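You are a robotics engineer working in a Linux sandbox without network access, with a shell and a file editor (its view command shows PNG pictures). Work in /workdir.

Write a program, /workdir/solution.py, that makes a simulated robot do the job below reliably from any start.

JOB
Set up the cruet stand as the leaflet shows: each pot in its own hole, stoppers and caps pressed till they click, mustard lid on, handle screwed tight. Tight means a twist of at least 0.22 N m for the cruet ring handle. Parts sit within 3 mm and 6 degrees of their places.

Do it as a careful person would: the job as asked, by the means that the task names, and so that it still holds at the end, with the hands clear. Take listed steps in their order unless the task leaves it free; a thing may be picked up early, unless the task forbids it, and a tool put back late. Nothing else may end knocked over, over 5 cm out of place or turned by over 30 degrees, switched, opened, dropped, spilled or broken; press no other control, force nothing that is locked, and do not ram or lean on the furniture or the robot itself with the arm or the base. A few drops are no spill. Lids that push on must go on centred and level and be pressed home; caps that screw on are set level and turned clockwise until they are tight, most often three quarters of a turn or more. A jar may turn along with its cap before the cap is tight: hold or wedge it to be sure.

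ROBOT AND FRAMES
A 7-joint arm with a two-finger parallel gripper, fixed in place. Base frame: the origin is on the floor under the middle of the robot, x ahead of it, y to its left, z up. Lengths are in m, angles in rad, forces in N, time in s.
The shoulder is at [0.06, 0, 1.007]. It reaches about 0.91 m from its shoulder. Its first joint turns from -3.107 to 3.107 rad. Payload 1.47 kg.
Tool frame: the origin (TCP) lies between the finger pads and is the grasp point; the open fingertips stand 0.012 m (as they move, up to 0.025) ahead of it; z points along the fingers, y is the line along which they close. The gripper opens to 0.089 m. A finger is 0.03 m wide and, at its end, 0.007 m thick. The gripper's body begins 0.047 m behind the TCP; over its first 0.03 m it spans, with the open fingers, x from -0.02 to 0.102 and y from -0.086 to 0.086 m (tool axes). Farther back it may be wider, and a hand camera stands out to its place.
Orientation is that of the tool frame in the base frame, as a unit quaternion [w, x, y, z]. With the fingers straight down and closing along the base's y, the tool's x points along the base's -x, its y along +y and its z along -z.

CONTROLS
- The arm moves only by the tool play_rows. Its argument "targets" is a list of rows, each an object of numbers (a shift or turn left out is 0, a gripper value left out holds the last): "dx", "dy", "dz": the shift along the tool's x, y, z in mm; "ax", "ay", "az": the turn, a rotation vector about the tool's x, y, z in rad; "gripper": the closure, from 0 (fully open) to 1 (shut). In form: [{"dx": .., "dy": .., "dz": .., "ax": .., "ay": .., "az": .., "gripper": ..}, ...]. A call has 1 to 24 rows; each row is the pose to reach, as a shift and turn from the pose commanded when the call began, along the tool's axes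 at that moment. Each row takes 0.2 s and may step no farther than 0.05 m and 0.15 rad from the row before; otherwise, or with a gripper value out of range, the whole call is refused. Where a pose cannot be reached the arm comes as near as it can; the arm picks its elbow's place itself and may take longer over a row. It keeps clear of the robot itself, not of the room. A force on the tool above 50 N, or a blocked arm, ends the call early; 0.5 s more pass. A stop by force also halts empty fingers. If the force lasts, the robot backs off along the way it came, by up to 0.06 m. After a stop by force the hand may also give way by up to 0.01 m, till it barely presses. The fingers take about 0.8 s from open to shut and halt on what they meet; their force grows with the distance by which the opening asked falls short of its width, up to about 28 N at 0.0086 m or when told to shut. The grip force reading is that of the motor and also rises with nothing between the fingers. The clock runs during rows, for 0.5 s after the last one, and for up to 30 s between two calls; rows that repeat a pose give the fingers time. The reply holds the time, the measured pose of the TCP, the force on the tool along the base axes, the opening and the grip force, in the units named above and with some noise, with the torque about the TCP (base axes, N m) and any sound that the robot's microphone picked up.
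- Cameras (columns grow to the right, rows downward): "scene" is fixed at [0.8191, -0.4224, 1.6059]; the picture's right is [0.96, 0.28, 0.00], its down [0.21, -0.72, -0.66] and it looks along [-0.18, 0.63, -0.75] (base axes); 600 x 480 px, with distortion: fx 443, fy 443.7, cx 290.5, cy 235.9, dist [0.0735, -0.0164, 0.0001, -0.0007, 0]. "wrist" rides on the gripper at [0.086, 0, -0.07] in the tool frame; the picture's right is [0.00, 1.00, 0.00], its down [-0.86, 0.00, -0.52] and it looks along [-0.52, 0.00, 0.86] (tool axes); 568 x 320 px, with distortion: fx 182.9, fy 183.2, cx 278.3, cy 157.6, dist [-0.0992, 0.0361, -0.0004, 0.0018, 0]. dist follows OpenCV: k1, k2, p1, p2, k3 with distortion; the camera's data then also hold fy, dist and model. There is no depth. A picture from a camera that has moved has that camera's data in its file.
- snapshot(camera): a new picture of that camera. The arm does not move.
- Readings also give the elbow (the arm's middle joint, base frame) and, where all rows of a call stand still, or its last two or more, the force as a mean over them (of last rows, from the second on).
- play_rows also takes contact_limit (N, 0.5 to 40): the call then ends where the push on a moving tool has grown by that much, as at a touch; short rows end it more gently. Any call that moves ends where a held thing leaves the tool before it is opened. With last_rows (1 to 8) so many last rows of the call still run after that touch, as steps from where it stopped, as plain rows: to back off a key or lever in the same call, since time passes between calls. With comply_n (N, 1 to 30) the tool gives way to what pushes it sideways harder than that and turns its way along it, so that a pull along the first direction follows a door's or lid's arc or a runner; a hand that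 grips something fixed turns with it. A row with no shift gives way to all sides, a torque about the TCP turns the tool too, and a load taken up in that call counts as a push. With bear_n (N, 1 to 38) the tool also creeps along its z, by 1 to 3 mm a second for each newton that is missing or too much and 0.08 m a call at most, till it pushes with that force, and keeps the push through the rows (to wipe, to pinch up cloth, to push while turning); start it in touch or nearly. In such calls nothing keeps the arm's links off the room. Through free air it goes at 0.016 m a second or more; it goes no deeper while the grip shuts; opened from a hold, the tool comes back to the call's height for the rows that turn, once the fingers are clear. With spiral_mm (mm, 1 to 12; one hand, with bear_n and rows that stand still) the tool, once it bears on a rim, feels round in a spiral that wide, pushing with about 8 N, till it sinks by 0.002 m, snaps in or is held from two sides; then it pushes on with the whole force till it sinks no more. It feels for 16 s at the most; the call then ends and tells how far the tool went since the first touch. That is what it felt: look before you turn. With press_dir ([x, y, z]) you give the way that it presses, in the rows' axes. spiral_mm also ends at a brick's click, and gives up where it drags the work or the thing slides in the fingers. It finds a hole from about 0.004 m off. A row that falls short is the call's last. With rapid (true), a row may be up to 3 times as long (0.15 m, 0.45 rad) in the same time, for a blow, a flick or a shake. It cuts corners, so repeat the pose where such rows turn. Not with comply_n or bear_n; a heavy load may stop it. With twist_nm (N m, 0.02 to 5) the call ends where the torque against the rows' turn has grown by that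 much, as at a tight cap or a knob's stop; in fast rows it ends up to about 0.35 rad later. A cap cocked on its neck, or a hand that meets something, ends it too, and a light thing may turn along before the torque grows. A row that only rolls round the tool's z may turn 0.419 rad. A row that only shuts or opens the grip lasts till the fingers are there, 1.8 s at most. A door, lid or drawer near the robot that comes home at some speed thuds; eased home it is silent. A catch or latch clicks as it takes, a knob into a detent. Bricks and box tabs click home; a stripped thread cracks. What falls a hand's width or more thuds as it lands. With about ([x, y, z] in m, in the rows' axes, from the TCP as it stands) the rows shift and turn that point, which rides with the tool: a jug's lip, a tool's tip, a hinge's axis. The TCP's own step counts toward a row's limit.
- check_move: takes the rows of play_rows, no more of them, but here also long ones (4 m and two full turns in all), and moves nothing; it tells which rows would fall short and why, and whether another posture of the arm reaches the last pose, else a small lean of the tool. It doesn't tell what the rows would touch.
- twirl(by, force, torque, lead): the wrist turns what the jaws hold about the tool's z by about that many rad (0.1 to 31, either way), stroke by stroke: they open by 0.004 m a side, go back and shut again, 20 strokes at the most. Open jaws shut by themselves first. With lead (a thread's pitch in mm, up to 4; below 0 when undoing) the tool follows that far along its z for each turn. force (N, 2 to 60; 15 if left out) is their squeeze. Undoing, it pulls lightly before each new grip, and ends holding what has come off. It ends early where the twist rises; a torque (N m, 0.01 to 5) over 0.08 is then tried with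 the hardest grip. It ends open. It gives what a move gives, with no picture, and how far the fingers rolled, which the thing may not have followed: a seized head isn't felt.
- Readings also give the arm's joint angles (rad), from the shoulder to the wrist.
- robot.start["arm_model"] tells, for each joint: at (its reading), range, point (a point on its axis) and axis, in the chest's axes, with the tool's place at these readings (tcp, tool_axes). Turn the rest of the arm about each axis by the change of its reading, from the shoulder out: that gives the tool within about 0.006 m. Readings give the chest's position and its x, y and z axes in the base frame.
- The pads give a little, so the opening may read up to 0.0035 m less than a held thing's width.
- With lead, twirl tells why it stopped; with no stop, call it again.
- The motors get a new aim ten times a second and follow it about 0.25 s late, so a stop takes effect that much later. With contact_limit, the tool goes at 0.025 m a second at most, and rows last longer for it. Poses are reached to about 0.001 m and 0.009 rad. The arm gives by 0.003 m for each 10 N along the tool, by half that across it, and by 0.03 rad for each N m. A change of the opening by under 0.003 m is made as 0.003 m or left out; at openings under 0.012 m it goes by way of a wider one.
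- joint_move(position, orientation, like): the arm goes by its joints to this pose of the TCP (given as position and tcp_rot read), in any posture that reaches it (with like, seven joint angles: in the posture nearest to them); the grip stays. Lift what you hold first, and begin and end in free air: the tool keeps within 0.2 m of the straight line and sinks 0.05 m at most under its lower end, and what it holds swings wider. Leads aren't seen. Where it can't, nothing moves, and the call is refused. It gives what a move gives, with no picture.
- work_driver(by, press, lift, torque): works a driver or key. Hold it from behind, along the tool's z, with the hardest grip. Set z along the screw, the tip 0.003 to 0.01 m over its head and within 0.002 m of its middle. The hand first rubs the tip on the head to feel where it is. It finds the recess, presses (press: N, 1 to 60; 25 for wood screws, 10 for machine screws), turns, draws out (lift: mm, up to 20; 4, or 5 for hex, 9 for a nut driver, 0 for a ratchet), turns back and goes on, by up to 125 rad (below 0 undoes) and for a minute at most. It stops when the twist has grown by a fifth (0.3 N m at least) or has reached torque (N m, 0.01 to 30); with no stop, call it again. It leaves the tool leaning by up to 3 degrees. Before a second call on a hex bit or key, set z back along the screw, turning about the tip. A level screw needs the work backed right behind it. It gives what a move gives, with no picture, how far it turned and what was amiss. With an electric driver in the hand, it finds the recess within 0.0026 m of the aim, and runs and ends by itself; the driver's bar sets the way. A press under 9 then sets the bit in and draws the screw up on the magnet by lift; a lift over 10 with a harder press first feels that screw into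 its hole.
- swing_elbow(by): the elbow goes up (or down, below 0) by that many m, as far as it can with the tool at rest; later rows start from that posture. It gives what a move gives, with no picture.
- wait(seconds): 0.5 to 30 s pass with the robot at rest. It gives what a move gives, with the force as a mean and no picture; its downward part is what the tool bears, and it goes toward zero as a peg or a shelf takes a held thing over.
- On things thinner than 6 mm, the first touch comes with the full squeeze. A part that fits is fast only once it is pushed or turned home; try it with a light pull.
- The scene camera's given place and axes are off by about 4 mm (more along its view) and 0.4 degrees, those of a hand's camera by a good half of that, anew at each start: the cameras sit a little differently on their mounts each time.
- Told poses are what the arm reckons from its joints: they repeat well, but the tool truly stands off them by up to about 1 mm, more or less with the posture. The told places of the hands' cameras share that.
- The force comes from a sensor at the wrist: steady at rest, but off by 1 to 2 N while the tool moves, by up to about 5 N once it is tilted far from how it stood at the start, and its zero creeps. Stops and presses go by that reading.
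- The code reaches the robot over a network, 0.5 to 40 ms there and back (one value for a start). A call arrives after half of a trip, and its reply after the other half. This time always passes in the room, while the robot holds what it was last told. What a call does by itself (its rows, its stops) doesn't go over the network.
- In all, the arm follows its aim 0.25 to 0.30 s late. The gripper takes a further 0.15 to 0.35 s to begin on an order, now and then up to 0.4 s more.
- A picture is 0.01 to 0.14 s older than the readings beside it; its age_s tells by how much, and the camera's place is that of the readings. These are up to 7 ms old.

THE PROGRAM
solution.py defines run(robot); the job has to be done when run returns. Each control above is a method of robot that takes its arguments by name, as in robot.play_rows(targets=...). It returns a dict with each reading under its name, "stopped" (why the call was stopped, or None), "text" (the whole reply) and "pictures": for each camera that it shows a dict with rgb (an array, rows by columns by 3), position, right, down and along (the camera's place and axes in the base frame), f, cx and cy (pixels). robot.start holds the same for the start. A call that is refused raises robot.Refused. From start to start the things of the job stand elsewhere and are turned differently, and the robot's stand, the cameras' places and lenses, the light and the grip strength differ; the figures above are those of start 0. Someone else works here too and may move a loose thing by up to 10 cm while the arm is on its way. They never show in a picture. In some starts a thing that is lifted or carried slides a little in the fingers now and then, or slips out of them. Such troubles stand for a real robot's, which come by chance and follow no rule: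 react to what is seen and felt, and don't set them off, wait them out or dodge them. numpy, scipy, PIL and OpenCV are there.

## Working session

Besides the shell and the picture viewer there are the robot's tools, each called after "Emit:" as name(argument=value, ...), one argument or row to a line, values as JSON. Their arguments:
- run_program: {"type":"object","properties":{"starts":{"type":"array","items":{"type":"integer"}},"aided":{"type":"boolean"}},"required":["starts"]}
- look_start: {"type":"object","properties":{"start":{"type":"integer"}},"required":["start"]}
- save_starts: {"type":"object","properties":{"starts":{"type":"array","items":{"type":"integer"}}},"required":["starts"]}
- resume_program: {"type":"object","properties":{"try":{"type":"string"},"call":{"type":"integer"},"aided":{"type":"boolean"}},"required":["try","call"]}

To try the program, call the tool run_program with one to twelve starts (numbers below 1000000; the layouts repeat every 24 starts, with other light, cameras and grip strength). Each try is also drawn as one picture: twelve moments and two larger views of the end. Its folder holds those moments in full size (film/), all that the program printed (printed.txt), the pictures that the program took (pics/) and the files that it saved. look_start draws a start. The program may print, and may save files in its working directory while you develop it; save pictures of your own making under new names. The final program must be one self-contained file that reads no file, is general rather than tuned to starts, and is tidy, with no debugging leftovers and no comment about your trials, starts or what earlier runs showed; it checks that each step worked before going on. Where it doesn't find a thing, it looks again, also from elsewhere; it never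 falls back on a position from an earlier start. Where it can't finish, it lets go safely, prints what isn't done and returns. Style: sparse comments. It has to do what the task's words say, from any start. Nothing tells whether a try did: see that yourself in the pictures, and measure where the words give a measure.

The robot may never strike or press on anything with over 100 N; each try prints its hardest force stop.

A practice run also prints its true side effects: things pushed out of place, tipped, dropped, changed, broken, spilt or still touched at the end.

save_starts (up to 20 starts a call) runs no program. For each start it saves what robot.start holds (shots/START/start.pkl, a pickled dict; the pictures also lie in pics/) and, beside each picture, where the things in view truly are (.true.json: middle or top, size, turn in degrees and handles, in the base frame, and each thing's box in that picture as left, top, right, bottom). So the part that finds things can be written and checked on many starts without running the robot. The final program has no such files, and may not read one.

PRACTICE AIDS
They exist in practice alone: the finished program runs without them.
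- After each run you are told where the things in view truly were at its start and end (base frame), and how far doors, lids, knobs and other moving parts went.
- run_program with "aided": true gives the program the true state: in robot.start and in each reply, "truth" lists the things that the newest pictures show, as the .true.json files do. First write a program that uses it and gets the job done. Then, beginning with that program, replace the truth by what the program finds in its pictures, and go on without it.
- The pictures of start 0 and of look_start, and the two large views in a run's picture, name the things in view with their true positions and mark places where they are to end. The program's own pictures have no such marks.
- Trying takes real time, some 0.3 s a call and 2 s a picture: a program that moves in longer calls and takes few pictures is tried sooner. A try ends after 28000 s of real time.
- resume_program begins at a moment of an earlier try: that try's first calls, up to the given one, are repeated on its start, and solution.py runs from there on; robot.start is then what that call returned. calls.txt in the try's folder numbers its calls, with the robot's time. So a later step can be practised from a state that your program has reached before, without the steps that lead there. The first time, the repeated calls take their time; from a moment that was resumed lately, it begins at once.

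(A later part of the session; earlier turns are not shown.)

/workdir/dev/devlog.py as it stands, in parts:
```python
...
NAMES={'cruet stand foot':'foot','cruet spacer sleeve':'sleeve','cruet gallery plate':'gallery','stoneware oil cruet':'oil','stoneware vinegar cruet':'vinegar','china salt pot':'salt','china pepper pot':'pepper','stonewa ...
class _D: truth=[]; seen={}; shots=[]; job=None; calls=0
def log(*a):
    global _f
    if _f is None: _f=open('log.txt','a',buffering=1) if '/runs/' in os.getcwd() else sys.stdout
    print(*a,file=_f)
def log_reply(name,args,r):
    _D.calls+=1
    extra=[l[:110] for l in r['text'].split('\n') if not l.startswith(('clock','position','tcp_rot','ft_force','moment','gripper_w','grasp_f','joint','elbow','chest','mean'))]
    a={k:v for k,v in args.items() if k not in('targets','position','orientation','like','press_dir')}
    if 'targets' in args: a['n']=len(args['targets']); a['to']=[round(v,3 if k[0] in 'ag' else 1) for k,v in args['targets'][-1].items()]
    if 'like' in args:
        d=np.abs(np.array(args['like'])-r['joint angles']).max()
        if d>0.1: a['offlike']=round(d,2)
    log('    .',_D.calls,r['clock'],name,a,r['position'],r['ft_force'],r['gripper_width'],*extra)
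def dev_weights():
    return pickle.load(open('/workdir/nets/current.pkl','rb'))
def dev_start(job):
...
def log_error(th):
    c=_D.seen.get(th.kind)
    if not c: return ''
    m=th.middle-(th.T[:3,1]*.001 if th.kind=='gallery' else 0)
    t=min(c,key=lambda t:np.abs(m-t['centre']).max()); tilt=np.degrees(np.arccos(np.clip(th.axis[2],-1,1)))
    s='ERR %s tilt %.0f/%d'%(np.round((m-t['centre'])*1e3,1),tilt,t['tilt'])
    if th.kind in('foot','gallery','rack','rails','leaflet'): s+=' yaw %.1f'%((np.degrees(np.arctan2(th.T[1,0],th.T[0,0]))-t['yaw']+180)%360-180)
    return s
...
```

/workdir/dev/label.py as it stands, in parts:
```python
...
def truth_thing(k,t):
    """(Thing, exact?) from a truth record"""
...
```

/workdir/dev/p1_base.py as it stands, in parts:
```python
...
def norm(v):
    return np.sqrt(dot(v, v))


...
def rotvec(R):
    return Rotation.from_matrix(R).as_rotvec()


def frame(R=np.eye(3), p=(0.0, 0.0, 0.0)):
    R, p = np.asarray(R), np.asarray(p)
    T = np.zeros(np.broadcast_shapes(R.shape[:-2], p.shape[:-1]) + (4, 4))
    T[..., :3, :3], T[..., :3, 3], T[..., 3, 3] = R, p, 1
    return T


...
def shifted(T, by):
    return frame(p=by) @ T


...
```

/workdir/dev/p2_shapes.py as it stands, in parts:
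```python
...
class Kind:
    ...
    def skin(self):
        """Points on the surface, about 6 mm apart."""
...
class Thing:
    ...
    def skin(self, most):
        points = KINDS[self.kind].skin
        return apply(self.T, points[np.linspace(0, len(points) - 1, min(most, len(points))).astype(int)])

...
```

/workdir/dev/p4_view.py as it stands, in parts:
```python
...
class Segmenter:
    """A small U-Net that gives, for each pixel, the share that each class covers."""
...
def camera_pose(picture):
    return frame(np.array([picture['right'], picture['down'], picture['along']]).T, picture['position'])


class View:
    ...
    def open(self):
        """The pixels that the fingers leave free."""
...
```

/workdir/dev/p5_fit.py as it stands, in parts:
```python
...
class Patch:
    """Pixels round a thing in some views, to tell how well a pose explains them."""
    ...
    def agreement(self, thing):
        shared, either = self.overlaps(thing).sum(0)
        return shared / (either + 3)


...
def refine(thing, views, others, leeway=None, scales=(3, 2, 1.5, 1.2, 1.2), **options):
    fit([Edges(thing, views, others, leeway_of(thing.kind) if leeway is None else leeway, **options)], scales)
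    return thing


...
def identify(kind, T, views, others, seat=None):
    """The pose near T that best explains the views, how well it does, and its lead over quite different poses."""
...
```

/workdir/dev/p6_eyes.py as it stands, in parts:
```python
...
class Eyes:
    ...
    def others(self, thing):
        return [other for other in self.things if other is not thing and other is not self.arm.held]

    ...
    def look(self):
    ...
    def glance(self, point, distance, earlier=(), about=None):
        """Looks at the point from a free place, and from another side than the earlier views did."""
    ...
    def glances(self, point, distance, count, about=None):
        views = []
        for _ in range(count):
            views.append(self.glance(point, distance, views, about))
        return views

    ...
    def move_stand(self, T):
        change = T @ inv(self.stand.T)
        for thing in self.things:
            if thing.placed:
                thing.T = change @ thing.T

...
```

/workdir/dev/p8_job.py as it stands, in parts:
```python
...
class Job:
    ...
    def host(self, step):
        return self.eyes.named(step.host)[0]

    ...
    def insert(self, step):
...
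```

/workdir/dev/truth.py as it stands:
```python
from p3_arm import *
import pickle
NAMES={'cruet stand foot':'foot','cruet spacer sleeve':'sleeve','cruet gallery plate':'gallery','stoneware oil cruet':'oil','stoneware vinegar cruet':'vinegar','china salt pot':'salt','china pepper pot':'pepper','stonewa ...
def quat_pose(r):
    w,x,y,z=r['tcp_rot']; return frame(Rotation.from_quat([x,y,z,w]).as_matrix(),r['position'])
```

```bash
cd /workdir/dev; cat label.py; cat mk2.py; cat train.py
```

```text
"""Renders 3x labels: id (0 other, 1.. CLASSES), +32 mark, 255 ignore"""
from truth import *
from p4_view import *
ID={c:i+1 for i,c in enumerate(CLASSES[:-1])}; ID['rack']=ID['rails']=ID['board']
_rays={}
def all_rays(v):
    key=(round(v.lens[0,0],2),round(v.lens[0,2],2),round(v.dist[0],4))
    if key not in _rays:
        if len(_rays)>1: _rays.clear()
        uv=np.stack(np.meshgrid(np.arange(-1,569),np.arange(-1,ROWS+1)),-1).reshape(-1,2)
        r=v.rays(uv).reshape(ROWS+2,570,3).astype('f')
        _rays[key]=unit(cv2.resize(r,None,fx=3,fy=3,interpolation=cv2.INTER_LINEAR)[3:-3,3:-3]).astype('f')
    return _rays[key]
def trace(th,o,d,grow=0):
    K=KINDS[th.kind]; Ti=inv(th.T); o=apply(Ti,o); c=np.array([0,0,K.height/2])-o
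    cw=Ti[:3,:3].T@c; b=d@cw.astype('f'); disc=b*b-c@c+(K.bound+grow+0.002)**2
    idx=np.nonzero((disc>0)&(b+np.sqrt(np.maximum(disc,0))>0))[0]
    out=np.full(len(d),np.inf); mark=np.zeros(len(d),bool)
    if not len(idx): return out,mark
    dl=d[idx]@Ti[:3,:3].T; s=np.sqrt(disc[idx]); t=np.maximum(b[idx]-s,0.01); far=b[idx]+s
    with np.errstate(all='ignore'):
        z0=(-grow-.001-o[2])/dl[:,2]; z1=(K.height+grow+.001-o[2])/dl[:,2]
    t=np.maximum(t,np.minimum(z0,z1)); far=np.minimum(far,np.maximum(z0,z1))
    act=np.nonzero(t<far)[0]; hit=np.zeros(len(t),bool)
    for k in range(120):
        if not len(act): break
        e=K.shape(o+dl[act]*t[act,None])-grow
        h=e<1e-5; hit[act[h]]=True; t[act]+=np.where(h,0,e+(3e-5 if k<20 else 3e-4))
        act=act[~h&(t[act]<far[act])]
    out[idx[hit]]=t[hit]; p=o+dl[hit]*t[hit,None]
    if th.kind in('rack','rails'): m=p[:,2]>0.0085
    else:
        m=np.zeros(len(p),bool)
        dh=dl[hit]
        for x,y,z,r,f in K.marks:
            with np.errstate(all='ignore'): s=(z*MM-p[:,2])/dh[:,2]; c=p+dh*s[:,None]
            m|=(np.hypot(c[:,0]-x*MM,c[:,1]-y*MM)<r*MM)&(np.abs(s)<(0.002 if th.kind=='foot' else 0.012))&(dh[:,2]*f<0)
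    mark[idx[hit]]=m
    return out,mark
def shade(things,o,d):
    best=np.full(len(d),np.inf); ids=np.zeros(len(d),np.uint8)
    for th,grow in things:
        t,m=trace(th,o,d,grow); w=t<best; best[w]=t[w]
        ids[w]=255 if grow else ID[th.kind]+32*m[w]
    return ids
def render(v,things,rgb):
    """things: (Thing, grow); grow>0 marks an ignored hull"""
    R=all_rays(v); T=v.T; Rm=T[:3,:3].T.astype('f'); o=T[:3,3]
    ids=shade(things,o,R[1::3,1::3].reshape(-1,3)@Rm).reshape(ROWS,568)
    k=np.ones((3,3),np.uint8); edge=cv2.dilate(ids,k)!=cv2.erode(ids,k)
    big=np.repeat(np.repeat(ids,3,0),3,1); e3=np.repeat(np.repeat(edge,3,0),3,1)
    big[e3]=shade(things,o,R[e3]@Rm)
    g=rgb[:ROWS].max(2); dark=g<0.33*np.percentile(g,90)
    hand=~v.open; other=hand&cv2.erode(dark.astype(np.uint8),k).astype(bool)&(((ids&31)<=ID['leaflet'])|(cv2.erode(hand.astype(np.uint8),np.ones((13,13)))>0)&((ids&31)!=ID['pepper'])&(ids!=255))
    big[np.repeat(np.repeat(hand,3,0),3,1)]=255; big[np.repeat(np.repeat(other,3,0),3,1)]=0
    return big
PAL=np.zeros((256,3),np.uint8); PAL[1:15]=[(60,90,160),(200,200,200),(120,120,120),(170,110,50),(0,255,255),(255,220,0),(255,140,0),(255,255,255),(130,0,200),(255,0,255),(0,200,0),(255,0,0),(255,170,170),(0,120,255)]; PAL[33:47]=PAL[1:15]//2+[0,100,0]; PAL[255]=(40,0,0)
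def overlay(rgb,big):
    im=cv2.resize(rgb[:ROWS],None,fx=3,fy=3,interpolation=cv2.INTER_CUBIC); k=np.ones((2,2),np.uint8)
    e=cv2.dilate(big,k)!=cv2.erode(big,k); im[e]=(0,255,0); im[big==255]=im[big==255]*.7+np.array([60,0,0]); return im
KINDS['blob']=Kind(lambda p:norm(p),0,0.0)
def truth_thing(k,t):
    """(Thing, exact?) from a truth record"""
    k={'gboard':'rails','pboard':'rack'}.get(k,k); c=np.array(t['centre'],float); R=rot(UP*t['yaw']*DEG); ok=True
    if k=='handle': R=R@rot([t['tilt']*DEG,0,0]); ok=abs(t['foot_top_z'][1]-t['foot_top_z'][0]-0.025-0.125*abs(R[2,2]))<0.004 and t['tilt']>60 or t['tilt']==0
    elif t['tilt']>=179: R=R@rot([np.pi,0,0])
    elif t['tilt']>1: ok=False
    if k in('foot','rack','rails','leaflet'): c[2]=TABLE+KINDS[k].height/2
    if k=='gallery': c=c+R[:,1]*MM
    return Thing(k,frame(R,c-R[:,2]*KINDS[k].height/2)),ok
from label import *
from p5_fit import *
import glob,sys,time,copy
def oriented(k,t):
    c=np.array(t['centre'],float); ct=np.cos(t['tilt']*DEG); E=t['foot_top_z'][1]-t['foot_top_z'][0]; out=[]; b=np.arccos(abs(ct))*.9999
    for be in b*np.sin(np.linspace(-1,1,61)*np.pi/2):
        for sg in (1,-1):
            R=rot(UP*t['yaw']*DEG)@rot([0,be,0])@rot([sg*np.arccos(np.clip(ct/np.cos(be),-1,1)),0,0])
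            if abs(np.abs(R[2])@t['size']-E)>0.003 or k=='handle' and (sg<0 and ct<.5 or abs(be)>.6): continue
            if any(norm(o.T[:3,:3]-R).max()<.03 if k in('handle','gallery') else norm(o.axis-R[:,2])<.03 for o in out): continue
            out.append(Thing(k,frame(R,c-R[:,2]*KINDS[k].height/2+R[:,1]*MM*(k=='gallery'))))
    return out
def instances(S):
    inst={}; last=S[-1]['seen']; skip=set()
    for i,s in enumerate(S):
        seen=dict(S[8]['seen'] if i<8 else s['seen'])
        for k in('gboard','pboard','leaflet','rack','rails'):
            if k in last: seen[k]=last[k]
        for k,v in seen.items():
            for t in v:
                for key,e in inst.items():
                    if key[0]==k and np.abs(np.subtract(key[1],t['centre'])).max()<0.0011 and abs(key[2]-t['tilt'])<2: e['idx'].append(i); break
                else: inst[(k,tuple(t['centre']),t['tilt'])]=dict(k=k,t=t,idx=[i])
    for e in inst.values():
        if e['idx'][0]>0: skip|={e['idx'][0]}
        if e['idx'][-1]<len(S)-1: skip|={e['idx'][-1]}
        e['th'],e['ok']=truth_thing(e['k'],e['t'])
    return list(inst.values()),skip
def useful(th,V,idx,n):
    sc=[]
    for i in idx:
        uv,ins=V[i].project(th.middle[None]); d=norm(th.middle-V[i].T[:3,3])
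        if V[i].share(th.label,uv,ins)[1][0]: sc.append((d*(1+(norm(uv[0]-[284,140])/200)**2),i))
    return [V[i] for d,i in sorted(sc)[:n]]
if __name__=='__main__':
  net=Segmenter(pickle.load(open(sys.argv[1],'rb')))
  for r in sorted(glob.glob('../runs/011_start[371]*')+glob.glob('../runs/012_start*'))[int(sys.argv[2])::2]:
    S=pickle.load(open(r+'/shots.pkl','rb')); name=r.split('/')[-1]; t0=time.time(); mount=np.eye(4)
    V=[View(s,net(s['rgb'][:ROWS]),s['T'],s['width'],mount) for s in S]; I,skip=instances(S); I=[e for e in I if len(e['idx'])>1]
    for e in I: e['idx']=[i for i in e['idx'] if i not in skip]; e['T0']=e['th'].T
    oth=lambda e:[o['th'] for o in I if o is not e and len(set(o['idx'])&set(e['idx']))>len(e['idx'])/2]
    def edges(e,lee,n=14):
        E=Edges(e['th'],useful(e['th'],V,e['idx'],n*(2 if e['k'] in('foot','gallery') else 1)),oth(e),np.array(lee),most=60); E.anchor=e['T0']; return E
    def lee(e):
        if e['ok'] and e['k']!='handle': return [4e-4,4e-4,2e-4,.002,.002,.006] if e['k']!='leaflet' else [1e-3]*3+[.01]*3
        return [4e-4]*3+([.03,.03,.03] if e['t']['tilt']<88 else [.01,.01,.01])
    for sc in ((8,6,4,3),(2,1.5,1.2)):
        fit([E for E in (edges(e,lee(e)) for e in I if e['ok'] and e['k'] not in('leaflet',)) if len(E.own)],sc,mount)
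    msg=[]
    for e in I:
        if not e['ok']:
            k=e['th'].kind; views=useful(e['th'],V,e['idx'],10); H=oriented(k,e['t'])
            if not H or not views: msg.append(f'NONE {k}'); continue
            P=Patch(H[0],views,oth(e),40); sc=np.array([P.agreement(h) for h in H]); b=H[sc.argmax()]
            far=[s for s,h in zip(sc,H) if angle_between(h.axis*[1,1,0],b.axis*[1,1,0])>1.4]
            if k in TURNED and 5<e['t']['tilt']<40:
                best=None
                for o in I:
                    if o['th'].kind in BOARDS:
                        l=apply(inv(o['th'].T),b.middle); gap=np.abs(l[:2])-[.135,.14]; j=gap.argmax()
                        if abs(gap[j])<.03 and (best is None or abs(gap[j])<best[0]): best=(abs(gap[j]),o['th'].T[:3,j]*np.sign(l[j]))
                if best is not None:
                    tl=e['t']['tilt']*DEG; a=best[1]*np.sin(tl)+UP*np.cos(tl); msg.append('az%.0f'%(angle_between(a*[1,1,0],b.axis*[1,1,0])/DEG))
                    if angle_between(a*[1,1,0],b.axis*[1,1,0])<.8: b=Thing(k,frame(swing(UP,a),b.middle-a*KINDS[k].height/2))
            e['th']=b; e['T0']=b.T; e.update({'done':1} if sc.max()>.45 or e['t']['tilt']>85 else {}); msg.append('%s/%d %.2f(%.2f)'%(k,e['t']['tilt'],sc.max(),max(far+[0])))
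    Es=[E for E in (edges(e,lee(e)) for e in I if e['ok'] or 'done' in e) if len(E.own)]; fit(Es,(3,2,1.5,1.2),mount)
    print(name,np.round(mount[:3,3]*1e3,1),np.round(rotvec(mount[:3,:3])*1e3,1),'med %.2f'%np.median(np.abs(np.concatenate([E.miss for E in Es]))),*msg,flush=True)
    own=[]
    for i,(s,v) in enumerate(zip(S,V)):
        f=f'../data/{name}_{i:03d}.lab.png'
        if i in skip:
            if os.path.exists(f): os.remove(f)
            own.append(None); continue
        here=[e for e in I if i in e['idx']]
        if len(sys.argv)>3:
            v.told=v.T; v.mount=np.eye(4); ths=[e['th'] for e in here]
            Es=[E for E in (Edges(Thing(t.kind,t.T),[v],[o for o in ths if o is not t],np.full(6,1e-6),most=60) for t in ths if t.kind!='leaflet') if len(E.own)]
            if Es: fit(Es,(2,1.5,1.2),v.mount,slack=[3e-4]*3+[.0015]*3)
        own.append(v.mount.copy())
        cv2.imwrite(f,render(v,[(e['th'],0) if e['ok'] or 'done' in e else (Thing('blob',frame(p=e['t']['centre'])),KINDS[e['th'].kind].bound+.003) for e in here],s['rgb']))
    pickle.dump(dict(mount=mount,own=own,I=[dict(k=e['th'].kind,T=e['th'].T,T0=e['T0'],t=e['t'],idx=e['idx']) for e in I]),open(r+'/fitted.pkl','wb'))
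import os,sys
os.environ['OPENBLAS_NUM_THREADS']='1'; os.environ['OMP_NUM_THREADS']='1'
import numpy as np,cv2,glob,pickle,time,multiprocessing as mp
from scipy.linalg.blas import sgemm
cv2.setNumThreads(0)
NC=15; CH=(24,32,48,48); CROP=96; F=np.float32
def shapes():
    L=[(3,3,12,CH[0]),(3,3,CH[0],CH[0])]
    for a,b in zip(CH,CH[1:]): L+=[(4*a,b),(3,3,b,b),(3,3,b,b)]
    for a,b in list(zip(CH,CH[1:]))[::-1]: L+=[(b,4*a),(3,3,a,a)]
    return L+[(3,3,CH[0],CH[0]),(CH[0],4*(NC+1))]
def views(flat):
    out=[];i=0
    for s in shapes():
        n=int(np.prod(s)); out.append((flat[i:i+n].reshape(s),flat[i+n:i+n+s[-1]])); i+=n+s[-1]
    return out
NP=sum(int(np.prod(s))+s[-1] for s in shapes())
def fold(x):
    n,h,w,c=x.shape; return x.reshape(n,h//2,2,w//2,2,c).transpose(0,1,3,2,4,5).reshape(n,h//2,w//2,4*c)
def unfold(x):
    n,h,w,c=x.shape; return x.reshape(n,h,w,2,2,c//4).transpose(0,1,3,2,4,5).reshape(n,2*h,2*w,c//4)
def padflat(x):
    n,h,w,c=x.shape; m=w+2; P=np.zeros((n*(h+1)*(w+1)+2*m,c),F); P[m:-m].reshape(n,h+1,w+1,c)[:,:h,:w]=x; return P
def shiftconv(P,W,shape,flip=False):
    n,h,w,_=shape; m=w+2; M=len(P)-2*m; out=np.empty((M,W.shape[2 if flip else 3]),F)
    for k in range(9):
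        i,j=divmod(k,3); o=((i-1)*(w+1)+j-1)*(-1 if flip else 1)+m
        sgemm(1.0,W[i,j].T,P[o:o+M].T,beta=float(k>0),c=out.T,overwrite_c=1,trans_a=flip)
    return out.reshape(n,h+1,w+1,-1)[:,:h,:w]
class Tape:
    def __init__(s,W,G): s.W,s.G,s.i,s.saved=W,G,0,[]
    def conv(s,x):
        w,b=s.W[s.i]; s.i+=1; P=padflat(x); y=shiftconv(P,w,x.shape)+b; np.maximum(y,0,out=y); s.saved.append((P,y)); return y
    def mix(s,x):
        w,b=s.W[s.i]; s.i+=1; s.saved.append(x); y=x.reshape(-1,x.shape[-1])@w; y+=b; return y.reshape(x.shape[:3]+(-1,))
    def bconv(s,g,need=True):
        s.i-=1; w,b=s.W[s.i]; gw,gb=s.G[s.i]; P,y=s.saved.pop(); D=padflat(g*(y>0)); wd=g.shape[2]; m=wd+2; M=len(P)-2*m; d=D[m:-m]
        gb+=np.ones(M,F)@d
        for k in range(9):
            i,j=divmod(k,3); o=(i-1)*(wd+1)+j-1+m; gw[i,j]+=P[o:o+M].T@d
        if need: return shiftconv(D,w,g.shape,True)
    def bmix(s,g):
        s.i-=1; w,b=s.W[s.i]; gw,gb=s.G[s.i]; x=s.saved.pop(); d=g.reshape(-1,g.shape[-1]); gw+=x.reshape(len(d),-1).T@d; gb+=np.ones(len(d),F)@d
        return (d@w.T).reshape(x.shape)
def step(W,G,x,lab,wt):
    """lab: (n,h/2,w/2,4,9) sub-pixel ids, wt: (n,h/2,w/2,4)"""
    t=Tape(W,G); x=t.conv(t.conv(fold(x))); sk=[]
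    for _ in range(3): sk.append(x); x=t.mix(fold(x)); x=x+t.conv(t.conv(x))
    while sk: x=unfold(t.mix(x))+sk.pop(); x=x+t.conv(x)
    y=t.mix(t.conv(x)); shp=y.shape; y=np.ascontiguousarray(y.reshape(-1,NC+1).T); lab=lab.reshape(-1,9); wt=wt.ravel(); N=len(wt)
    z=y[:NC]; z-=z.max(0); np.maximum(z,-40,out=z); np.exp(z,out=z); z/=z.sum(0); y[NC]=0.5+0.5*np.tanh(y[NC]/2)
    ar=np.arange(N); c=np.minimum(lab[:,4]&31,NC-1); loss=float(wt@-np.log(z[c,ar]+1e-7))
    mixed=np.nonzero((lab!=lab[:,4:5]).any(1)&(wt>0))[0]; pure=np.ones(N,F); pure[mixed]=0
    z[c,ar]-=pure; y[NC]-=pure*(lab[:,4]>=32)
    for k in range(9): l=lab[mixed,k]; z[l&31,mixed]-=1/9; y[NC,mixed]-=(l>=32)/9
    sq=float((y[:,mixed]**2).sum()); y*=wt; y[np.abs(y)<1e-9]=0
    g=t.bconv(t.bmix(np.ascontiguousarray(y.T).reshape(shp)))
    for _ in range(3): g=g+t.bconv(g); sk.append(g); g=t.bmix(fold(g))
    for _ in range(3): g=g+t.bconv(t.bconv(g)); g=unfold(t.bmix(g))+sk.pop()
    t.bconv(t.bconv(g),False)
    return np.array([loss,wt.sum(),sq,len(mixed)])
PICK=np.array([0,.3,.3,1.2,1.2,1.5,1,1.2,1.2,1.2,1.6,.9,.9,1.6,1.8])
def crops(files,rng,per=6):
    while True:
        f=files[rng.integers(len(files))]; im=cv2.imread(f); big=cv2.imread(f[:-4]+'.lab.png',0); ids=big[1::3,1::3]; H,Wd=ids.shape
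        cls=np.where(ids==255,0,ids&31).astype(np.uint8); cnt=np.bincount(cls.ravel(),minlength=NC); pr=PICK*np.minimum(1,cnt/150)*(1+(cnt>900)*.6)+1e-6
        for _ in range(per):
            if rng.random()<.75 and pr.max()>.01:
                v,u=np.nonzero(cls==rng.choice(NC,p=pr/pr.sum()))
                if not len(v): continue
                k=rng.integers(len(v)); cu,cv=u[k]+rng.uniform(-22,22),v[k]+rng.uniform(-22,22)
            else: cu,cv=rng.uniform(0,Wd),rng.uniform(0,H)
            if rng.random()<.35:
                sc=np.exp(rng.uniform(-.5,.25)); a=rng.uniform(0,6.3); M=sc*np.array([[np.cos(a),-np.sin(a)],[np.sin(a),np.cos(a)]]); o=np.array([cu,cv])-M@[47.5,47.5]
                x=cv2.warpAffine(im,np.c_[M,o],(CROP,CROP),flags=cv2.INTER_CUBIC|cv2.WARP_INVERSE_MAP,borderMode=cv2.BORDER_REFLECT)
                l=cv2.warpAffine(big,np.c_[M,3*o+1-M@[1,1]],(3*CROP,3*CROP),flags=cv2.INTER_NEAREST|cv2.WARP_INVERSE_MAP,borderValue=255)
            else:
                u0,v0=int(np.clip(cu-48,0,Wd-CROP)),int(np.clip(cv-48,0,H-CROP)); x=im[v0:v0+CROP,u0:u0+CROP]; l=big[3*v0:3*(v0+CROP),3*u0:3*(u0+CROP)]
                if rng.random()<.5: x,l=x[:,::-1],l[:,::-1]
                if rng.random()<.6: k=rng.integers(4); x,l=np.rot90(x,k),np.rot90(l,k)
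            x=np.ascontiguousarray(x).astype(F); l=np.ascontiguousarray(l)
            if rng.random()<.35: x=cv2.GaussianBlur(x,(0,0),rng.uniform(.3,.9))
            elif rng.random()<.15: x=np.maximum(x+(x-cv2.GaussianBlur(x,(0,0),1))*rng.uniform(0,.8),0)
            sat=np.exp(rng.normal(0,.12)); M=np.diag(np.exp(rng.normal(0,.05,3)+rng.normal(0,.035)*np.array([1,0,-1])+rng.normal(0,.17)))@(sat*np.eye(3)+(1-sat)/3)
            x=np.maximum(cv2.transform(x,M),0)
            if rng.random()<.25: x*=np.exp(cv2.resize((rng.normal(0,.15,(3,3,1))+rng.normal(0,.06,(3,3,1))*[1,0,-.7]).astype(F),(CROP,CROP),interpolation=cv2.INTER_CUBIC))
            x=128*(x/128)**F(np.exp(rng.normal(0,.09)))
            if rng.random()<.5: x+=rng.standard_normal((CROP,CROP,3 if rng.random()<.5 else 1),F)*F(rng.uniform(0,4))
            x=np.sqrt(np.clip(x,0,255))/3-F(3.3)
            c=np.ascontiguousarray(l[1::3,1::3]); ign=cv2.dilate(l,np.ones((3,3),np.uint8))[1::3,1::3]==255
            p=np.where((c==255)|((c&31)<3),0,c).astype(np.uint8); k=np.ones((5,5),np.uint8); near=cv2.dilate(p,k)!=cv2.erode(p,k)
            wt=np.where(ign,0,np.where(near,4,np.where((p&31)>4,2,1))).astype(F)
            yield x,fold(l.reshape(CROP,3,CROP,3).transpose(0,2,1,3).reshape(1,CROP,CROP,9))[0],fold(wt[None,...,None])[0]
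def work(me,nw,files,flat,grads,bar,steps,lr0,out):
    rng=np.random.default_rng(int(time.time())+me); src=crops(files,rng); buf=[next(src) for _ in range(300)]
    W=views(flat); G=views(grads[me]); m=np.zeros(NP,F); v=np.zeros(NP,F); m2=np.zeros(NP,F); st=0; t0=time.time(); decay=np.zeros(NP,F)
    for w,b in views(decay): w[:]=0.03
    for it in range(1,steps+1):
        grads[me]=0
        for _ in range(8//nw):
            B=[]
            for _ in range(2): k=rng.integers(len(buf)); B.append(buf[k]); buf[k]=next(src)
            st=st+step(W,G,*map(np.stack,zip(*B)))
        bar.wait(); g=grads.sum(0)/F(16*CROP*CROP); bar.wait()
        n=np.sqrt(g@g); ref=n if it==1 else .98*ref+.02*min(n,3*ref); g*=F(min(1,2*ref/n))
        m+=F(.1)*(g-m); v+=F(.01)*(g*g-v); lr=lr0*min(1,it/200)*min(1,(1.005-it/steps)/.6)
        upd=(m/F(1-.9**it))/(np.sqrt(v/F(1-.99**it))+F(1e-8)); m2+=F(.05)*(g-m2)
        for (u,_),(n_,_) in list(zip(views(upd),views(F(.95)*m2+F(.05)*g)))[:-1]:
            X=n_.reshape(-1,n_.shape[-1]); tr=X.shape[0]>X.shape[1]; X=X.T if tr else X; X=X/(np.linalg.norm(X)+F(1e-12))
            for _ in range(5): A=X@X.T; X=F(3.4445)*X+(F(-4.775)*A+F(2.0315)*(A@A))@X
            u[:]=((X.T if tr else X)*F(.25*np.sqrt(X.shape[1]))).reshape(u.shape)
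        flat-=F(lr)*(upd+decay*flat)
        if me==0 and (it%500==0 or it==steps):
            print(it,'loss %.4f edge %.4f'%(st[0]/st[1],st[2]/st[3]),'%.0fs'%(time.time()-t0),flush=True); st=0
            pickle.dump([(w.copy(),b.copy()) for w,b in W],open(out+'.tmp','wb')); os.replace(out+'.tmp',out)
if __name__=='__main__':
    out,steps,lr0,nw=sys.argv[1],int(sys.argv[2]),float(sys.argv[3]),int(sys.argv[4]); rng=np.random.default_rng(0)
    flat=np.zeros(NP,F)
    for k,(w,b) in enumerate(views(flat)): w[:]=rng.normal(0,np.sqrt((1.3 if w.ndim==4 else .6)/np.prod(w.shape[:-1])),w.shape)
    if len(sys.argv)>5:
        for (w,b),(w0,b0) in zip(views(flat),pickle.load(open(sys.argv[5],'rb'))): w[:]=w0; b[:]=b0
    files=[f for f in glob.glob('/workdir/data/*.png') if not f.endswith('.lab.png') and os.path.exists(f[:-4]+'.lab.png')]; print(NP,'params',len(files),'pictures',flush=True)
    grads=np.frombuffer(mp.RawArray('f',nw*NP),F).reshape(nw,NP); bar=mp.Barrier(nw)
    P=[mp.Process(target=work,args=(i,nw,files,flat,grads,bar,steps,lr0,out)) for i in range(nw)]
    [p.start() for p in P]; [p.join() for p in P]
```

```bash
cd /workdir/dev; cat > mo.py <<'E'
# montage of a run's shots with the net's output: mo.py RUN idx...
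import sys,pickle,cv2,numpy as np
from label import *
from p4_view import Segmenter,CLASSES
net=Segmenter(); S=pickle.load(open('../runs/'+sys.argv[1]+'/shots.pkl','rb'))
COL=dict(board=(0,0,120),leaflet=(90,90,90),foot=(140,90,40),gallery=(0,160,160),sleeve=(255,0,255),mustard=(255,255,0),lid=(255,140,0),salt=(255,255,255),pepper=(255,0,0),cap=(0,255,255),oil=(0,255,0),vinegar=(150,0,60),stopper=(255,170,170),handle=(120,120,255),mark=(0,0,0))
T=[]
for i in map(int,sys.argv[2:]):
    rgb=S[i]['rgb'][:288]; m=net(rgb); o=sum(m[k][...,None]/255.*np.array(COL[k]) for k in CLASSES[:-1])*(1-.6*m['mark'][...,None]/255.)
    t=np.hstack([rgb,o.clip(0,255).astype(np.uint8)]).copy(); cv2.putText(t,str(i),(4,16),0,.6,(255,255,0),2); T.append(t)
cv2.imwrite('/tmp/m.png',np.vstack(T)[...,::-1])
E
grep -n 'picture\|hold\|grasp' ../runs/020_start1/log.txt | head -30 | cut -c1-80; python3 mo.py 020_start1 0 13 15 17 19
```

```text
3:    . 3 picture #0
5:    . 5 picture #1
7:    . 7 picture #2
9:    . 9 picture #3
11:    . 11 picture #4
13:    . 13 picture #5
16:    . 16 picture #6
19:    . 19 picture #7
53:    . 21 picture #8
55:    . 23 picture #9
58:    . 25 picture #10
61:    . 27 picture #11
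83:    . 29 picture #12
85:    . 31 picture #13
89:  grasp lean 10 tilt 10 hold [-9.473 -0.    32.568] opening 48 away [ 0. -0. 
92:    . 34 picture #14
101:  hold [-10.047   0.     32.169] lean 10.2
104:    . 42 picture #15
105:  insert lean 10 tilt 10 hold [-10.476  -0.     31.641] opening 48 away [0. 
108:    . 44 picture #16
114:    . 48 picture #17
119:  hold [-10.476  -0.     31.641] lean 10.1
130:    . 60 picture #18
134:    . 63 picture #19
136:    . 65 picture #20
138:    . 67 picture #21
142:    . 70 picture #22
144:    . 72 picture #23
146:    . 74 picture #24
148:    . 76 picture #25
```

View /tmp/m.png

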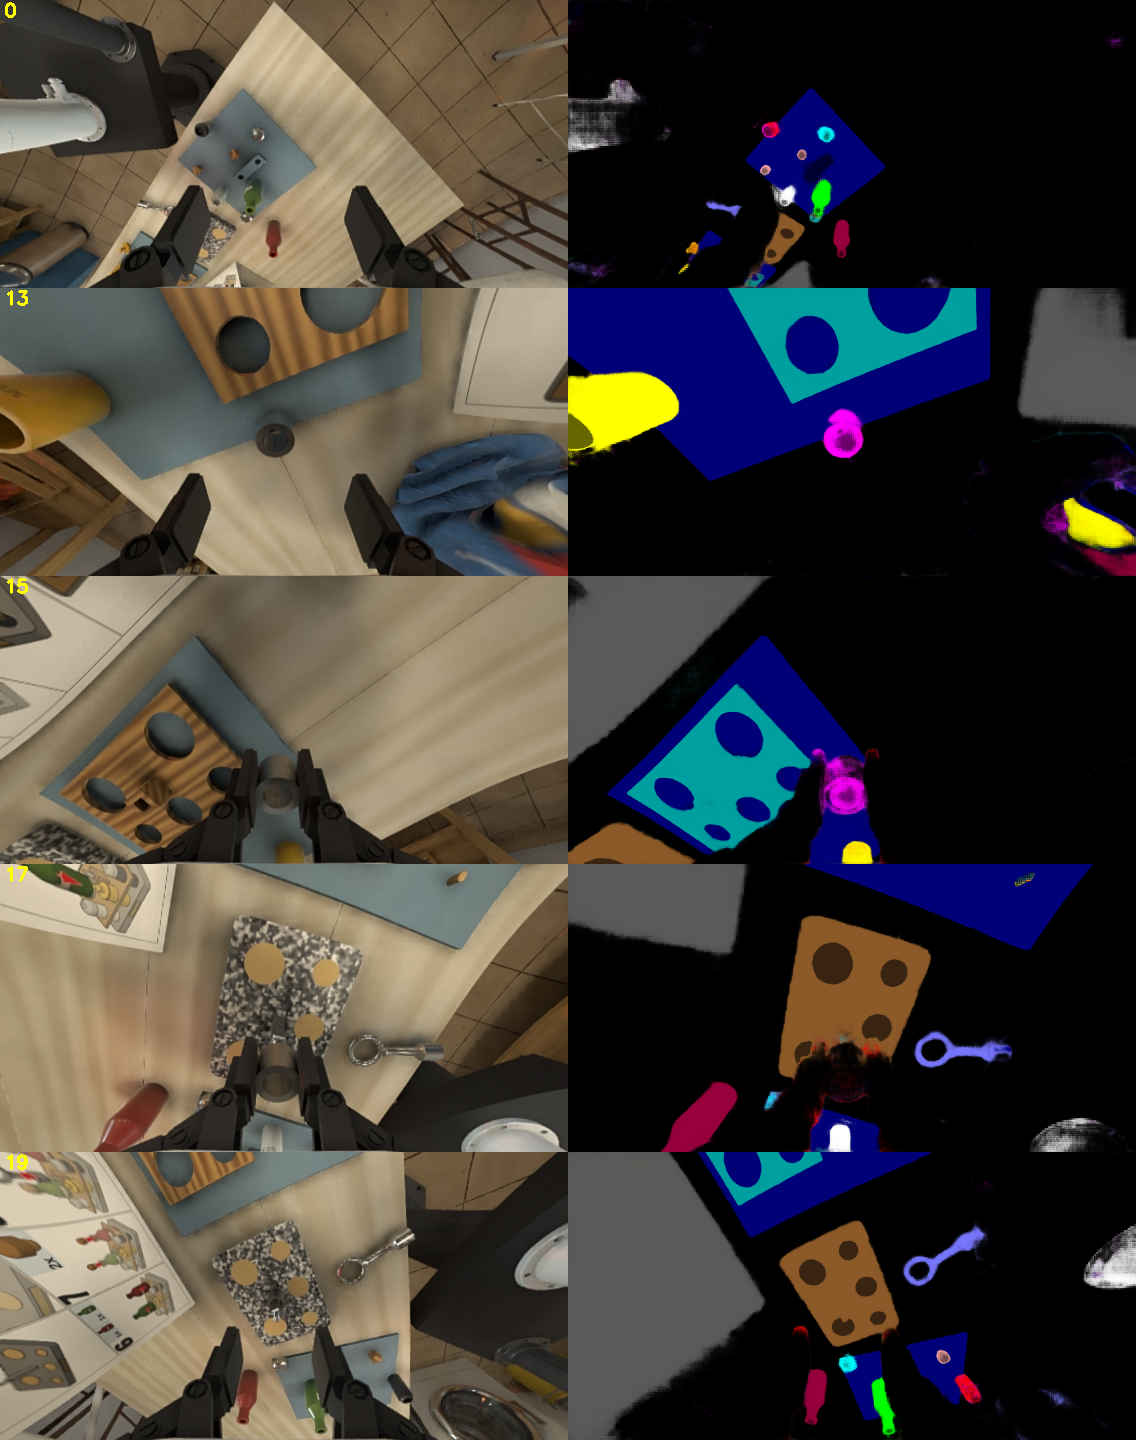

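```bash
cd /workdir/dev; python3 - <<'E'
s=open('p4_view.py').read()
s=s.replace("""    return frame(np.array([picture['right'], picture['down'], picture['along']]).T, picture['position'])""","""    return frame(rot(rotvec(np.array([picture['right'], picture['down'], picture['along']]).T)), picture['position'])""")
open('p4_view.py','w').write(s)
s=open('devlog.py').read()
s=s.replace("""    print(*a,file=_f)
""","""    print(*a,file=_f)
    if a and isinstance(a[0],str) and a[0] in('TROUBLE','SEEK'):
        _D.bad+=1
        if _D.bad>LIMITS[0]: raise Abort('too many troubles')
""")
s=s.replace("class _D: truth=[]; seen={}; shots=[]; job=None; calls=0","class _D: truth=[]; seen={}; shots=[]; job=None; calls=0; bad=0\nclass Abort(BaseException): pass\nLIMITS=[9,1700]")
s=s.replace("""r['gripper_width'],*extra)
""","""r['gripper_width'],*extra)
    if r['clock']>LIMITS[1]: raise Abort('too long')
""")
open('devlog.py','w').write(s)
E
cat > teach.py <<'E'
# practice only: lets the truth stand in where the net has not learnt the view yet
from p8_job import *
import p8_job,devlog
from devlog import _D
from label import truth_thing
def true_of(th):
    c=_D.seen.get(th.kind)
    if not c: return None
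    t=min(c,key=lambda t:np.abs(th.middle-t['centre']).max())
    if t['tilt']<8: t=dict(t,tilt=0)
    return truth_thing(th.kind,t)[0] if t['tilt']==0 or th.kind=='sleeve' and t['tilt']>172 else None
class TeachEyes(Eyes):
    rng=np.random.default_rng()
    def follow_stand(self,views):
        stand=self.stand; now=refine(Thing(stand.kind,stand.T),views,self.others(stand),FLAT,(8,5,3,2,1.5,1.2,1.2)); a=Patch(now,views[-1:],self.others(stand)).agreement(now)
        log('  stand %s %.2f'%(stand.kind,a),log_error(now)); t=true_of(stand)
        if t is None: return True
        t.T[2,3]=stand.T[2,3]
        if norm(now.skin(20)-t.skin(20)).max()>2.5*MM: now=t
        shift=norm(now.skin(20)-stand.skin(20)).max(); self.move_stand(now.T); return shift<5*MM
    def examine(self,thing,count=2,seat=None):
        if seat is not None and norm(thing.T[:3,3]-seat)<.035:
            views=self.glances(thing.middle,.125+KINDS[thing.kind].bound,2,thing)
            self.glance(self.stand.middle+self.rng.normal(0,.02,3),self.rng.uniform(.2,.36),views,self.stand)
            found,a,lead=identify(thing.kind,thing.T,views,self.others(thing),seat); log('  seated %s %.2f lead %.2f'%(thing.kind,a,lead),log_error(found))
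            t=true_of(thing)
            if t is not None and norm(t.middle-thing.middle)<.04:
                thing.T=t.T; log('  truly off seat',(t.T[:3,3]-seat)/MM,log_error(thing)); return views
        return super().examine(thing,count,seat)
    def notice(self,views,subject):
        for th in self.others(subject):
            c=_D.seen.get(th.kind)
            if c and th.kind in PARTS+('foot','gallery') and (not th.placed or th is self.stand) and min(norm(th.middle-t['centre']) for t in c)>.02:
                t=true_of(th); log('  truth moved',th.kind)
                if t is not None and th.placed: t.T[2,3]=th.T[2,3]; self.move_stand(t.T)
                elif t is not None: th.T=t.T
        return True
    def confirm(self,thing,views):
        if views: return super().confirm(thing,views)
        self.look()
    def check_hold(self,view):
        hold=self.arm.hold; super().check_hold(view); self.arm.hold=hold; held=self.arm.held; now=Thing(held.kind,view.tool@hold)
        c=[t for t in _D.truth if NAMES.get(t['name'])==held.kind]
        if c and held.kind!='gallery':
            off=(min((np.array(t['centre'])-now.middle for t in c),key=norm)@view.tool[:3,:3])*[1,0,1]
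            if 1.8*MM<norm(off)<.03: self.arm.hold=shifted(hold,off); log('  truth shifts the hold',off/MM)
        held.T=self.arm.T@self.arm.hold
def install():
    p8_job.Eyes=TeachEyes; old=p8_job.refine
    def refine_(host,views,others,leeway):
        now=old(Thing(host.kind,host.T),views,others,leeway); t=true_of(host)
        host.T=now.T if t is None or norm(now.middle-t.middle)<1.3*MM else frame(host.T[:3,:3],t.T[:3,3]); log('  host by net',log_error(now))
    p8_job.refine=refine_
E
cat > ../solution.py <<'E'
import sys
sys.path.insert(0, '/workdir/dev')
import p8_job, devlog, teach
teach.install()
def run(robot):
    try: p8_job.run(robot)
    except devlog.Abort as why: print('ABORT', why)
E
python3 -c "import sys; sys.path.insert(0,'/workdir'); import solution"
```

```text
(no output)
```

Emit:
run_program(
  starts=[26,28,29,30],
  aided=true,
)

```text
start 26: the program ran to its end; ended at 980 s after 701 calls; force stops 0; side effects: none; picture: runs/021_start26/film.png
truly, at the start (base frame, m): cruet stand foot middle [0.476, 0.311, 0.789], turned 67.0 degrees; cruet spacer sleeve middle [0.633, -0.088, 0.762], turned -179.0 degrees; cruet gallery plate middle [0.683, 0.131, 0.771], turned -46.0 degrees; stoneware oil cruet middle [0.167, 0.732, 0.763], turned -139.0 degrees; stoneware vinegar cruet middle [0.354, 0.472, 0.805], turned 124.0 degrees; china salt pot middle [0.181, 0.491, 0.78], turned 57.0 degrees; china pepper pot middle [0.461, 0.537, 0.756], turned -44.0 degrees; stoneware mustard pot middle [0.736, 0.002, 0.775], turned -35.0 degrees; mustard pot lid middle [0.381, 0.167, 0.754], turned -81.0 degrees; cruet stopper middle [0.096, 0.507, 0.762], turned -121.0 degrees; cruet stopper middle [0.121, 0.583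, 0.754], turned 33.0 degrees; shaker cap middle [0.208, 0.426, 0.757], turned 48.0 degrees; shaker cap middle [0.249, 0.355, 0.757], turned 15.0 degrees; cruet ring handle middle [0.467, 0.057, 0.754], turned 118.0 degrees; cruet gallery board middle [0.641, 0.091, 0.75], turned -46.0 degrees
truly, at the end (base frame, m): cruet stand foot middle [0.475, 0.307, 0.789], turned 66.0 degrees; cruet gallery plate middle [0.476, 0.307, 0.805], turned 65.0 degrees; stoneware oil cruet middle [0.424, 0.268, 0.819], turned 153.0 degrees; stoneware vinegar cruet middle [0.473, 0.373, 0.819], turned 93.0 degrees; china salt pot middle [0.478, 0.233, 0.794], turned 165.0 degrees; china pepper pot middle [0.536, 0.351, 0.794], turned 161.0 degrees; stoneware mustard pot middle [0.509, 0.29, 0.789], turned 24.0 degrees; mustard pot lid middle [0.51, 0.291, 0.823], turned 127.0 degrees; cruet stopper middle [0.473, 0.373, 0.879], turned 41.0 degrees; cruet stopper middle [0.424, 0.268, 0.879], turned 48.0 degrees; shaker cap middle [0.536, 0.351, 0.827], turned 58.0 degrees; shaker cap middle [0.478, 0.233, 0.827], turned 66.0 degrees; cruet ring handle middle [0.475, 0.307, 0.883], turned -38.0 degrees; cruet gallery board middle [0.641, 0.091, 0.75], turned -46.0 degrees
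/workdir/dev/devlog.py:59: RuntimeWarning: invalid value encountered in arccos
  def log_way(tag,w): log('  %s lean %.0f tilt %.0f hold %s opening %.0f away %s j7 %.1f'%(tag,_lean(w.hold),np.degrees(np.arccos(-w.T[2,2]*.999999)),w.hold[:3,3]*1e3,w.opening*1e3,w.away.round(1),w.q[6]))
Stopped because a pose is out of reach. Not done: .

start 28: the program ran to its end; ended at 678 s after 483 calls; force stops 0; side effects: none; picture: runs/021_start28/film.png
truly, at the start (base frame, m): cruet stand foot middle [0.483, 0.331, 0.789], turned -49.0 degrees; cruet spacer sleeve middle [0.628, -0.073, 0.762], turned -153.0 degrees; cruet gallery plate middle [0.73, 0.084, 0.768], turned -46.0 degrees; stoneware oil cruet middle [0.24, 0.65, 0.805], turned 95.0 degrees; stoneware vinegar cruet middle [0.421, 0.591, 0.797], turned -147.0 degrees; china salt pot middle [0.204, 0.391, 0.78], turned -43.0 degrees; china pepper pot middle [0.24, 0.449, 0.78], turned -176.0 degrees; stoneware mustard pot middle [0.597, 0.042, 0.775], turned -51.0 degrees; mustard pot lid middle [0.655, 0.208, 0.762], turned -151.0 degrees; cruet stopper middle [0.063, 0.496, 0.762], turned 69.0 degrees; cruet stopper middle [0.183, 0.515, 0.762], turned 131.0 degrees; shaker cap middle [0.337, 0.423, 0.757], turned 42.0 degrees; shaker cap middle [0.307, 0.366, 0.755], turned -103.0 degrees; cruet ring handle middle [0.427, 0.162, 0.752], turned 69.0 degrees; cruet gallery board middle [0.628, 0.092, 0.75], turned -51.0 degrees; cruet pot board middle [0.237, 0.498, 0.751], turned -45.0 degrees
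truly, at the end (base frame, m): cruet stand foot middle [0.483, 0.332, 0.789], turned -49.0 degrees; cruet gallery plate middle [0.482, 0.33, 0.805], turned -48.0 degrees; stoneware oil cruet middle [0.466, 0.395, 0.819], turned 27.0 degrees; stoneware vinegar cruet middle [0.544, 0.308, 0.819], turned -138.0 degrees; china salt pot middle [0.412, 0.356, 0.794], turned -56.0 degrees; china pepper pot middle [0.501, 0.258, 0.794], turned -115.0 degrees; stoneware mustard pot middle [0.455, 0.305, 0.789], turned -37.0 degrees; mustard pot lid middle [0.455, 0.305, 0.823], turned -63.0 degrees; cruet stopper middle [0.063, 0.496, 0.762], turned 69.0 degrees; cruet stopper middle [0.183, 0.515, 0.762], turned 131.0 degrees; shaker cap middle [0.412, 0.356, 0.827], turned 150.0 degrees; shaker cap middle [0.501, 0.258, 0.827], turned 151.0 degrees; cruet ring handle middle [0.427, 0.162, 0.752], turned 69.0 degrees; cruet pot board middle [0.237, 0.498, 0.751], turned -45.0 degrees
Stopped because the stopper cannot be gripped where it is. Not done: the stopper on the vinegar, the stopper on the oil, the handle on the gallery.

start 29: the program ran to its end; ended at 986 s after 734 calls; force stops 0; side effects: none; picture: runs/021_start29/film.png
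truly, at the start (base frame, m): cruet stand foot middle [0.505, 0.337, 0.789], turned -45.0 degrees; cruet spacer sleeve middle [0.661, -0.086, 0.762], turned -83.0 degrees; cruet gallery plate middle [0.7, 0.107, 0.771], turned -38.0 degrees; stoneware oil cruet middle [0.28, 0.586, 0.805], turned 141.0 degrees; stoneware vinegar cruet middle [0.387, 0.546, 0.805], turned -134.0 degrees; china salt pot middle [0.145, 0.664, 0.757], turned -141.0 degrees; china pepper pot middle [0.316, 0.461, 0.78], turned 66.0 degrees; stoneware mustard pot middle [0.615, -0.054, 0.775], turned -127.0 degrees; mustard pot lid middle [0.49, 0.051, 0.762], turned -150.0 degrees; cruet stopper middle [0.237, 0.355, 0.762], turned 180.0 degrees; cruet stopper middle [0.24, 0.44, 0.762], turned -63.0 degrees; shaker cap middle [0.122, 0.413, 0.754], turned -134.0 degrees; shaker cap middle [0.047, 0.518, 0.754], turned -32.0 degrees; cruet ring handle middle [0.384, 0.217, 0.749], turned 139.0 degrees; cruet pot board middle [0.24, 0.51, 0.751], turned -49.0 degrees
truly, at the end (base frame, m): cruet stand foot middle [0.502, 0.335, 0.789], turned -45.0 degrees; cruet gallery plate middle [0.501, 0.334, 0.805], turned -46.0 degrees; stoneware oil cruet middle [0.483, 0.398, 0.819], turned 157.0 degrees; stoneware vinegar cruet middle [0.564, 0.315, 0.819], turned -109.0 degrees; china salt pot middle [0.43, 0.359, 0.794], turned 135.0 degrees; china pepper pot middle [0.521, 0.262, 0.794], turned -149.0 degrees; stoneware mustard pot middle [0.473, 0.308, 0.789], turned 152.0 degrees; mustard pot lid middle [0.474, 0.308, 0.823], turned -120.0 degrees; cruet stopper middle [0.483, 0.398, 0.879], turned -14.0 degrees; cruet stopper middle [0.564, 0.315, 0.879], turned -60.0 degrees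; shaker cap middle [0.521, 0.262, 0.827], turned -54.0 degrees; shaker cap middle [0.43, 0.359, 0.827], turned -155.0 degrees; cruet ring handle middle [0.502, 0.335, 0.883], turned 98.0 degrees; cruet pot board middle [0.24, 0.51, 0.751], turned -49.0 degrees
/workdir/dev/devlog.py:59: RuntimeWarning: invalid value encountered in arccos
  def log_way(tag,w): log('  %s lean %.0f tilt %.0f hold %s opening %.0f away %s j7 %.1f'%(tag,_lean(w.hold),np.degrees(np.arccos(-w.T[2,2]*.999999)),w.hold[:3,3]*1e3,w.opening*1e3,w.away.round(1),w.q[6]))
Stopped because a pose is out of reach. Not done: .

start 30: the program ran to its end; ended at 1083 s after 799 calls; force stops 0; side effects: none; picture: runs/021_start30/film.png
truly, at the start (base frame, m): cruet stand foot middle [0.58, 0.226, 0.789], turned -45.0 degrees; cruet spacer sleeve middle [0.689, -0.066, 0.762], turned 60.0 degrees; cruet gallery plate middle [0.777, 0.031, 0.771], turned -42.0 degrees; stoneware oil cruet middle [0.435, 0.394, 0.805], turned -54.0 degrees; stoneware vinegar cruet middle [0.539, 0.447, 0.797], turned 101.0 degrees; china salt pot middle [0.168, 0.407, 0.78], turned -133.0 degrees; china pepper pot middle [0.232, 0.363, 0.78], turned 144.0 degrees; stoneware mustard pot middle [0.696, -0.188, 0.771], turned -109.0 degrees; mustard pot lid middle [0.609, 0.062, 0.759], turned -51.0 degrees; cruet stopper middle [0.352, 0.221, 0.754], turned 87.0 degrees; cruet stopper middle [0.267, 0.395, 0.762], turned -72.0 degrees; shaker cap middle [0.449, 0.313, 0.753], turned 96.0 degrees; shaker cap middle [0.364, 0.318, 0.757], turned -38.0 degrees; cruet ring handle middle [0.559, 0.009, 0.754], turned 20.0 degrees; cruet pot board middle [0.321, 0.394, 0.751], turned -43.0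 degrees
truly, at the end (base frame, m): cruet stand foot middle [0.58, 0.227, 0.789], turned -45.0 degrees; cruet gallery plate middle [0.579, 0.226, 0.805], turned -47.0 degrees; stoneware oil cruet middle [0.563, 0.291, 0.819], turned -41.0 degrees; stoneware vinegar cruet middle [0.641, 0.205, 0.819], turned -153.0 degrees; china salt pot middle [0.51, 0.25, 0.794], turned -166.0 degrees; china pepper pot middle [0.599, 0.154, 0.794], turned -122.0 degrees; stoneware mustard pot middle [0.553, 0.2, 0.789], turned 165.0 degrees; mustard pot lid middle [0.553, 0.2, 0.823], turned -178.0 degrees; cruet stopper middle [0.563, 0.291, 0.879], turned 48.0 degrees; cruet stopper middle [0.641, 0.205, 0.879], turned 141.0 degrees; shaker cap middle [0.51, 0.25, 0.827], turned 125.0 degrees; shaker cap middle [0.599, 0.154, 0.827], turned 165.0 degrees; cruet ring handle middle [0.58, 0.227, 0.883], turned 56.0 degrees; cruet pot board middle [0.321, 0.394, 0.751], turned -43.0 degrees
Stopped because a pose is out of reach. Not done: .
```

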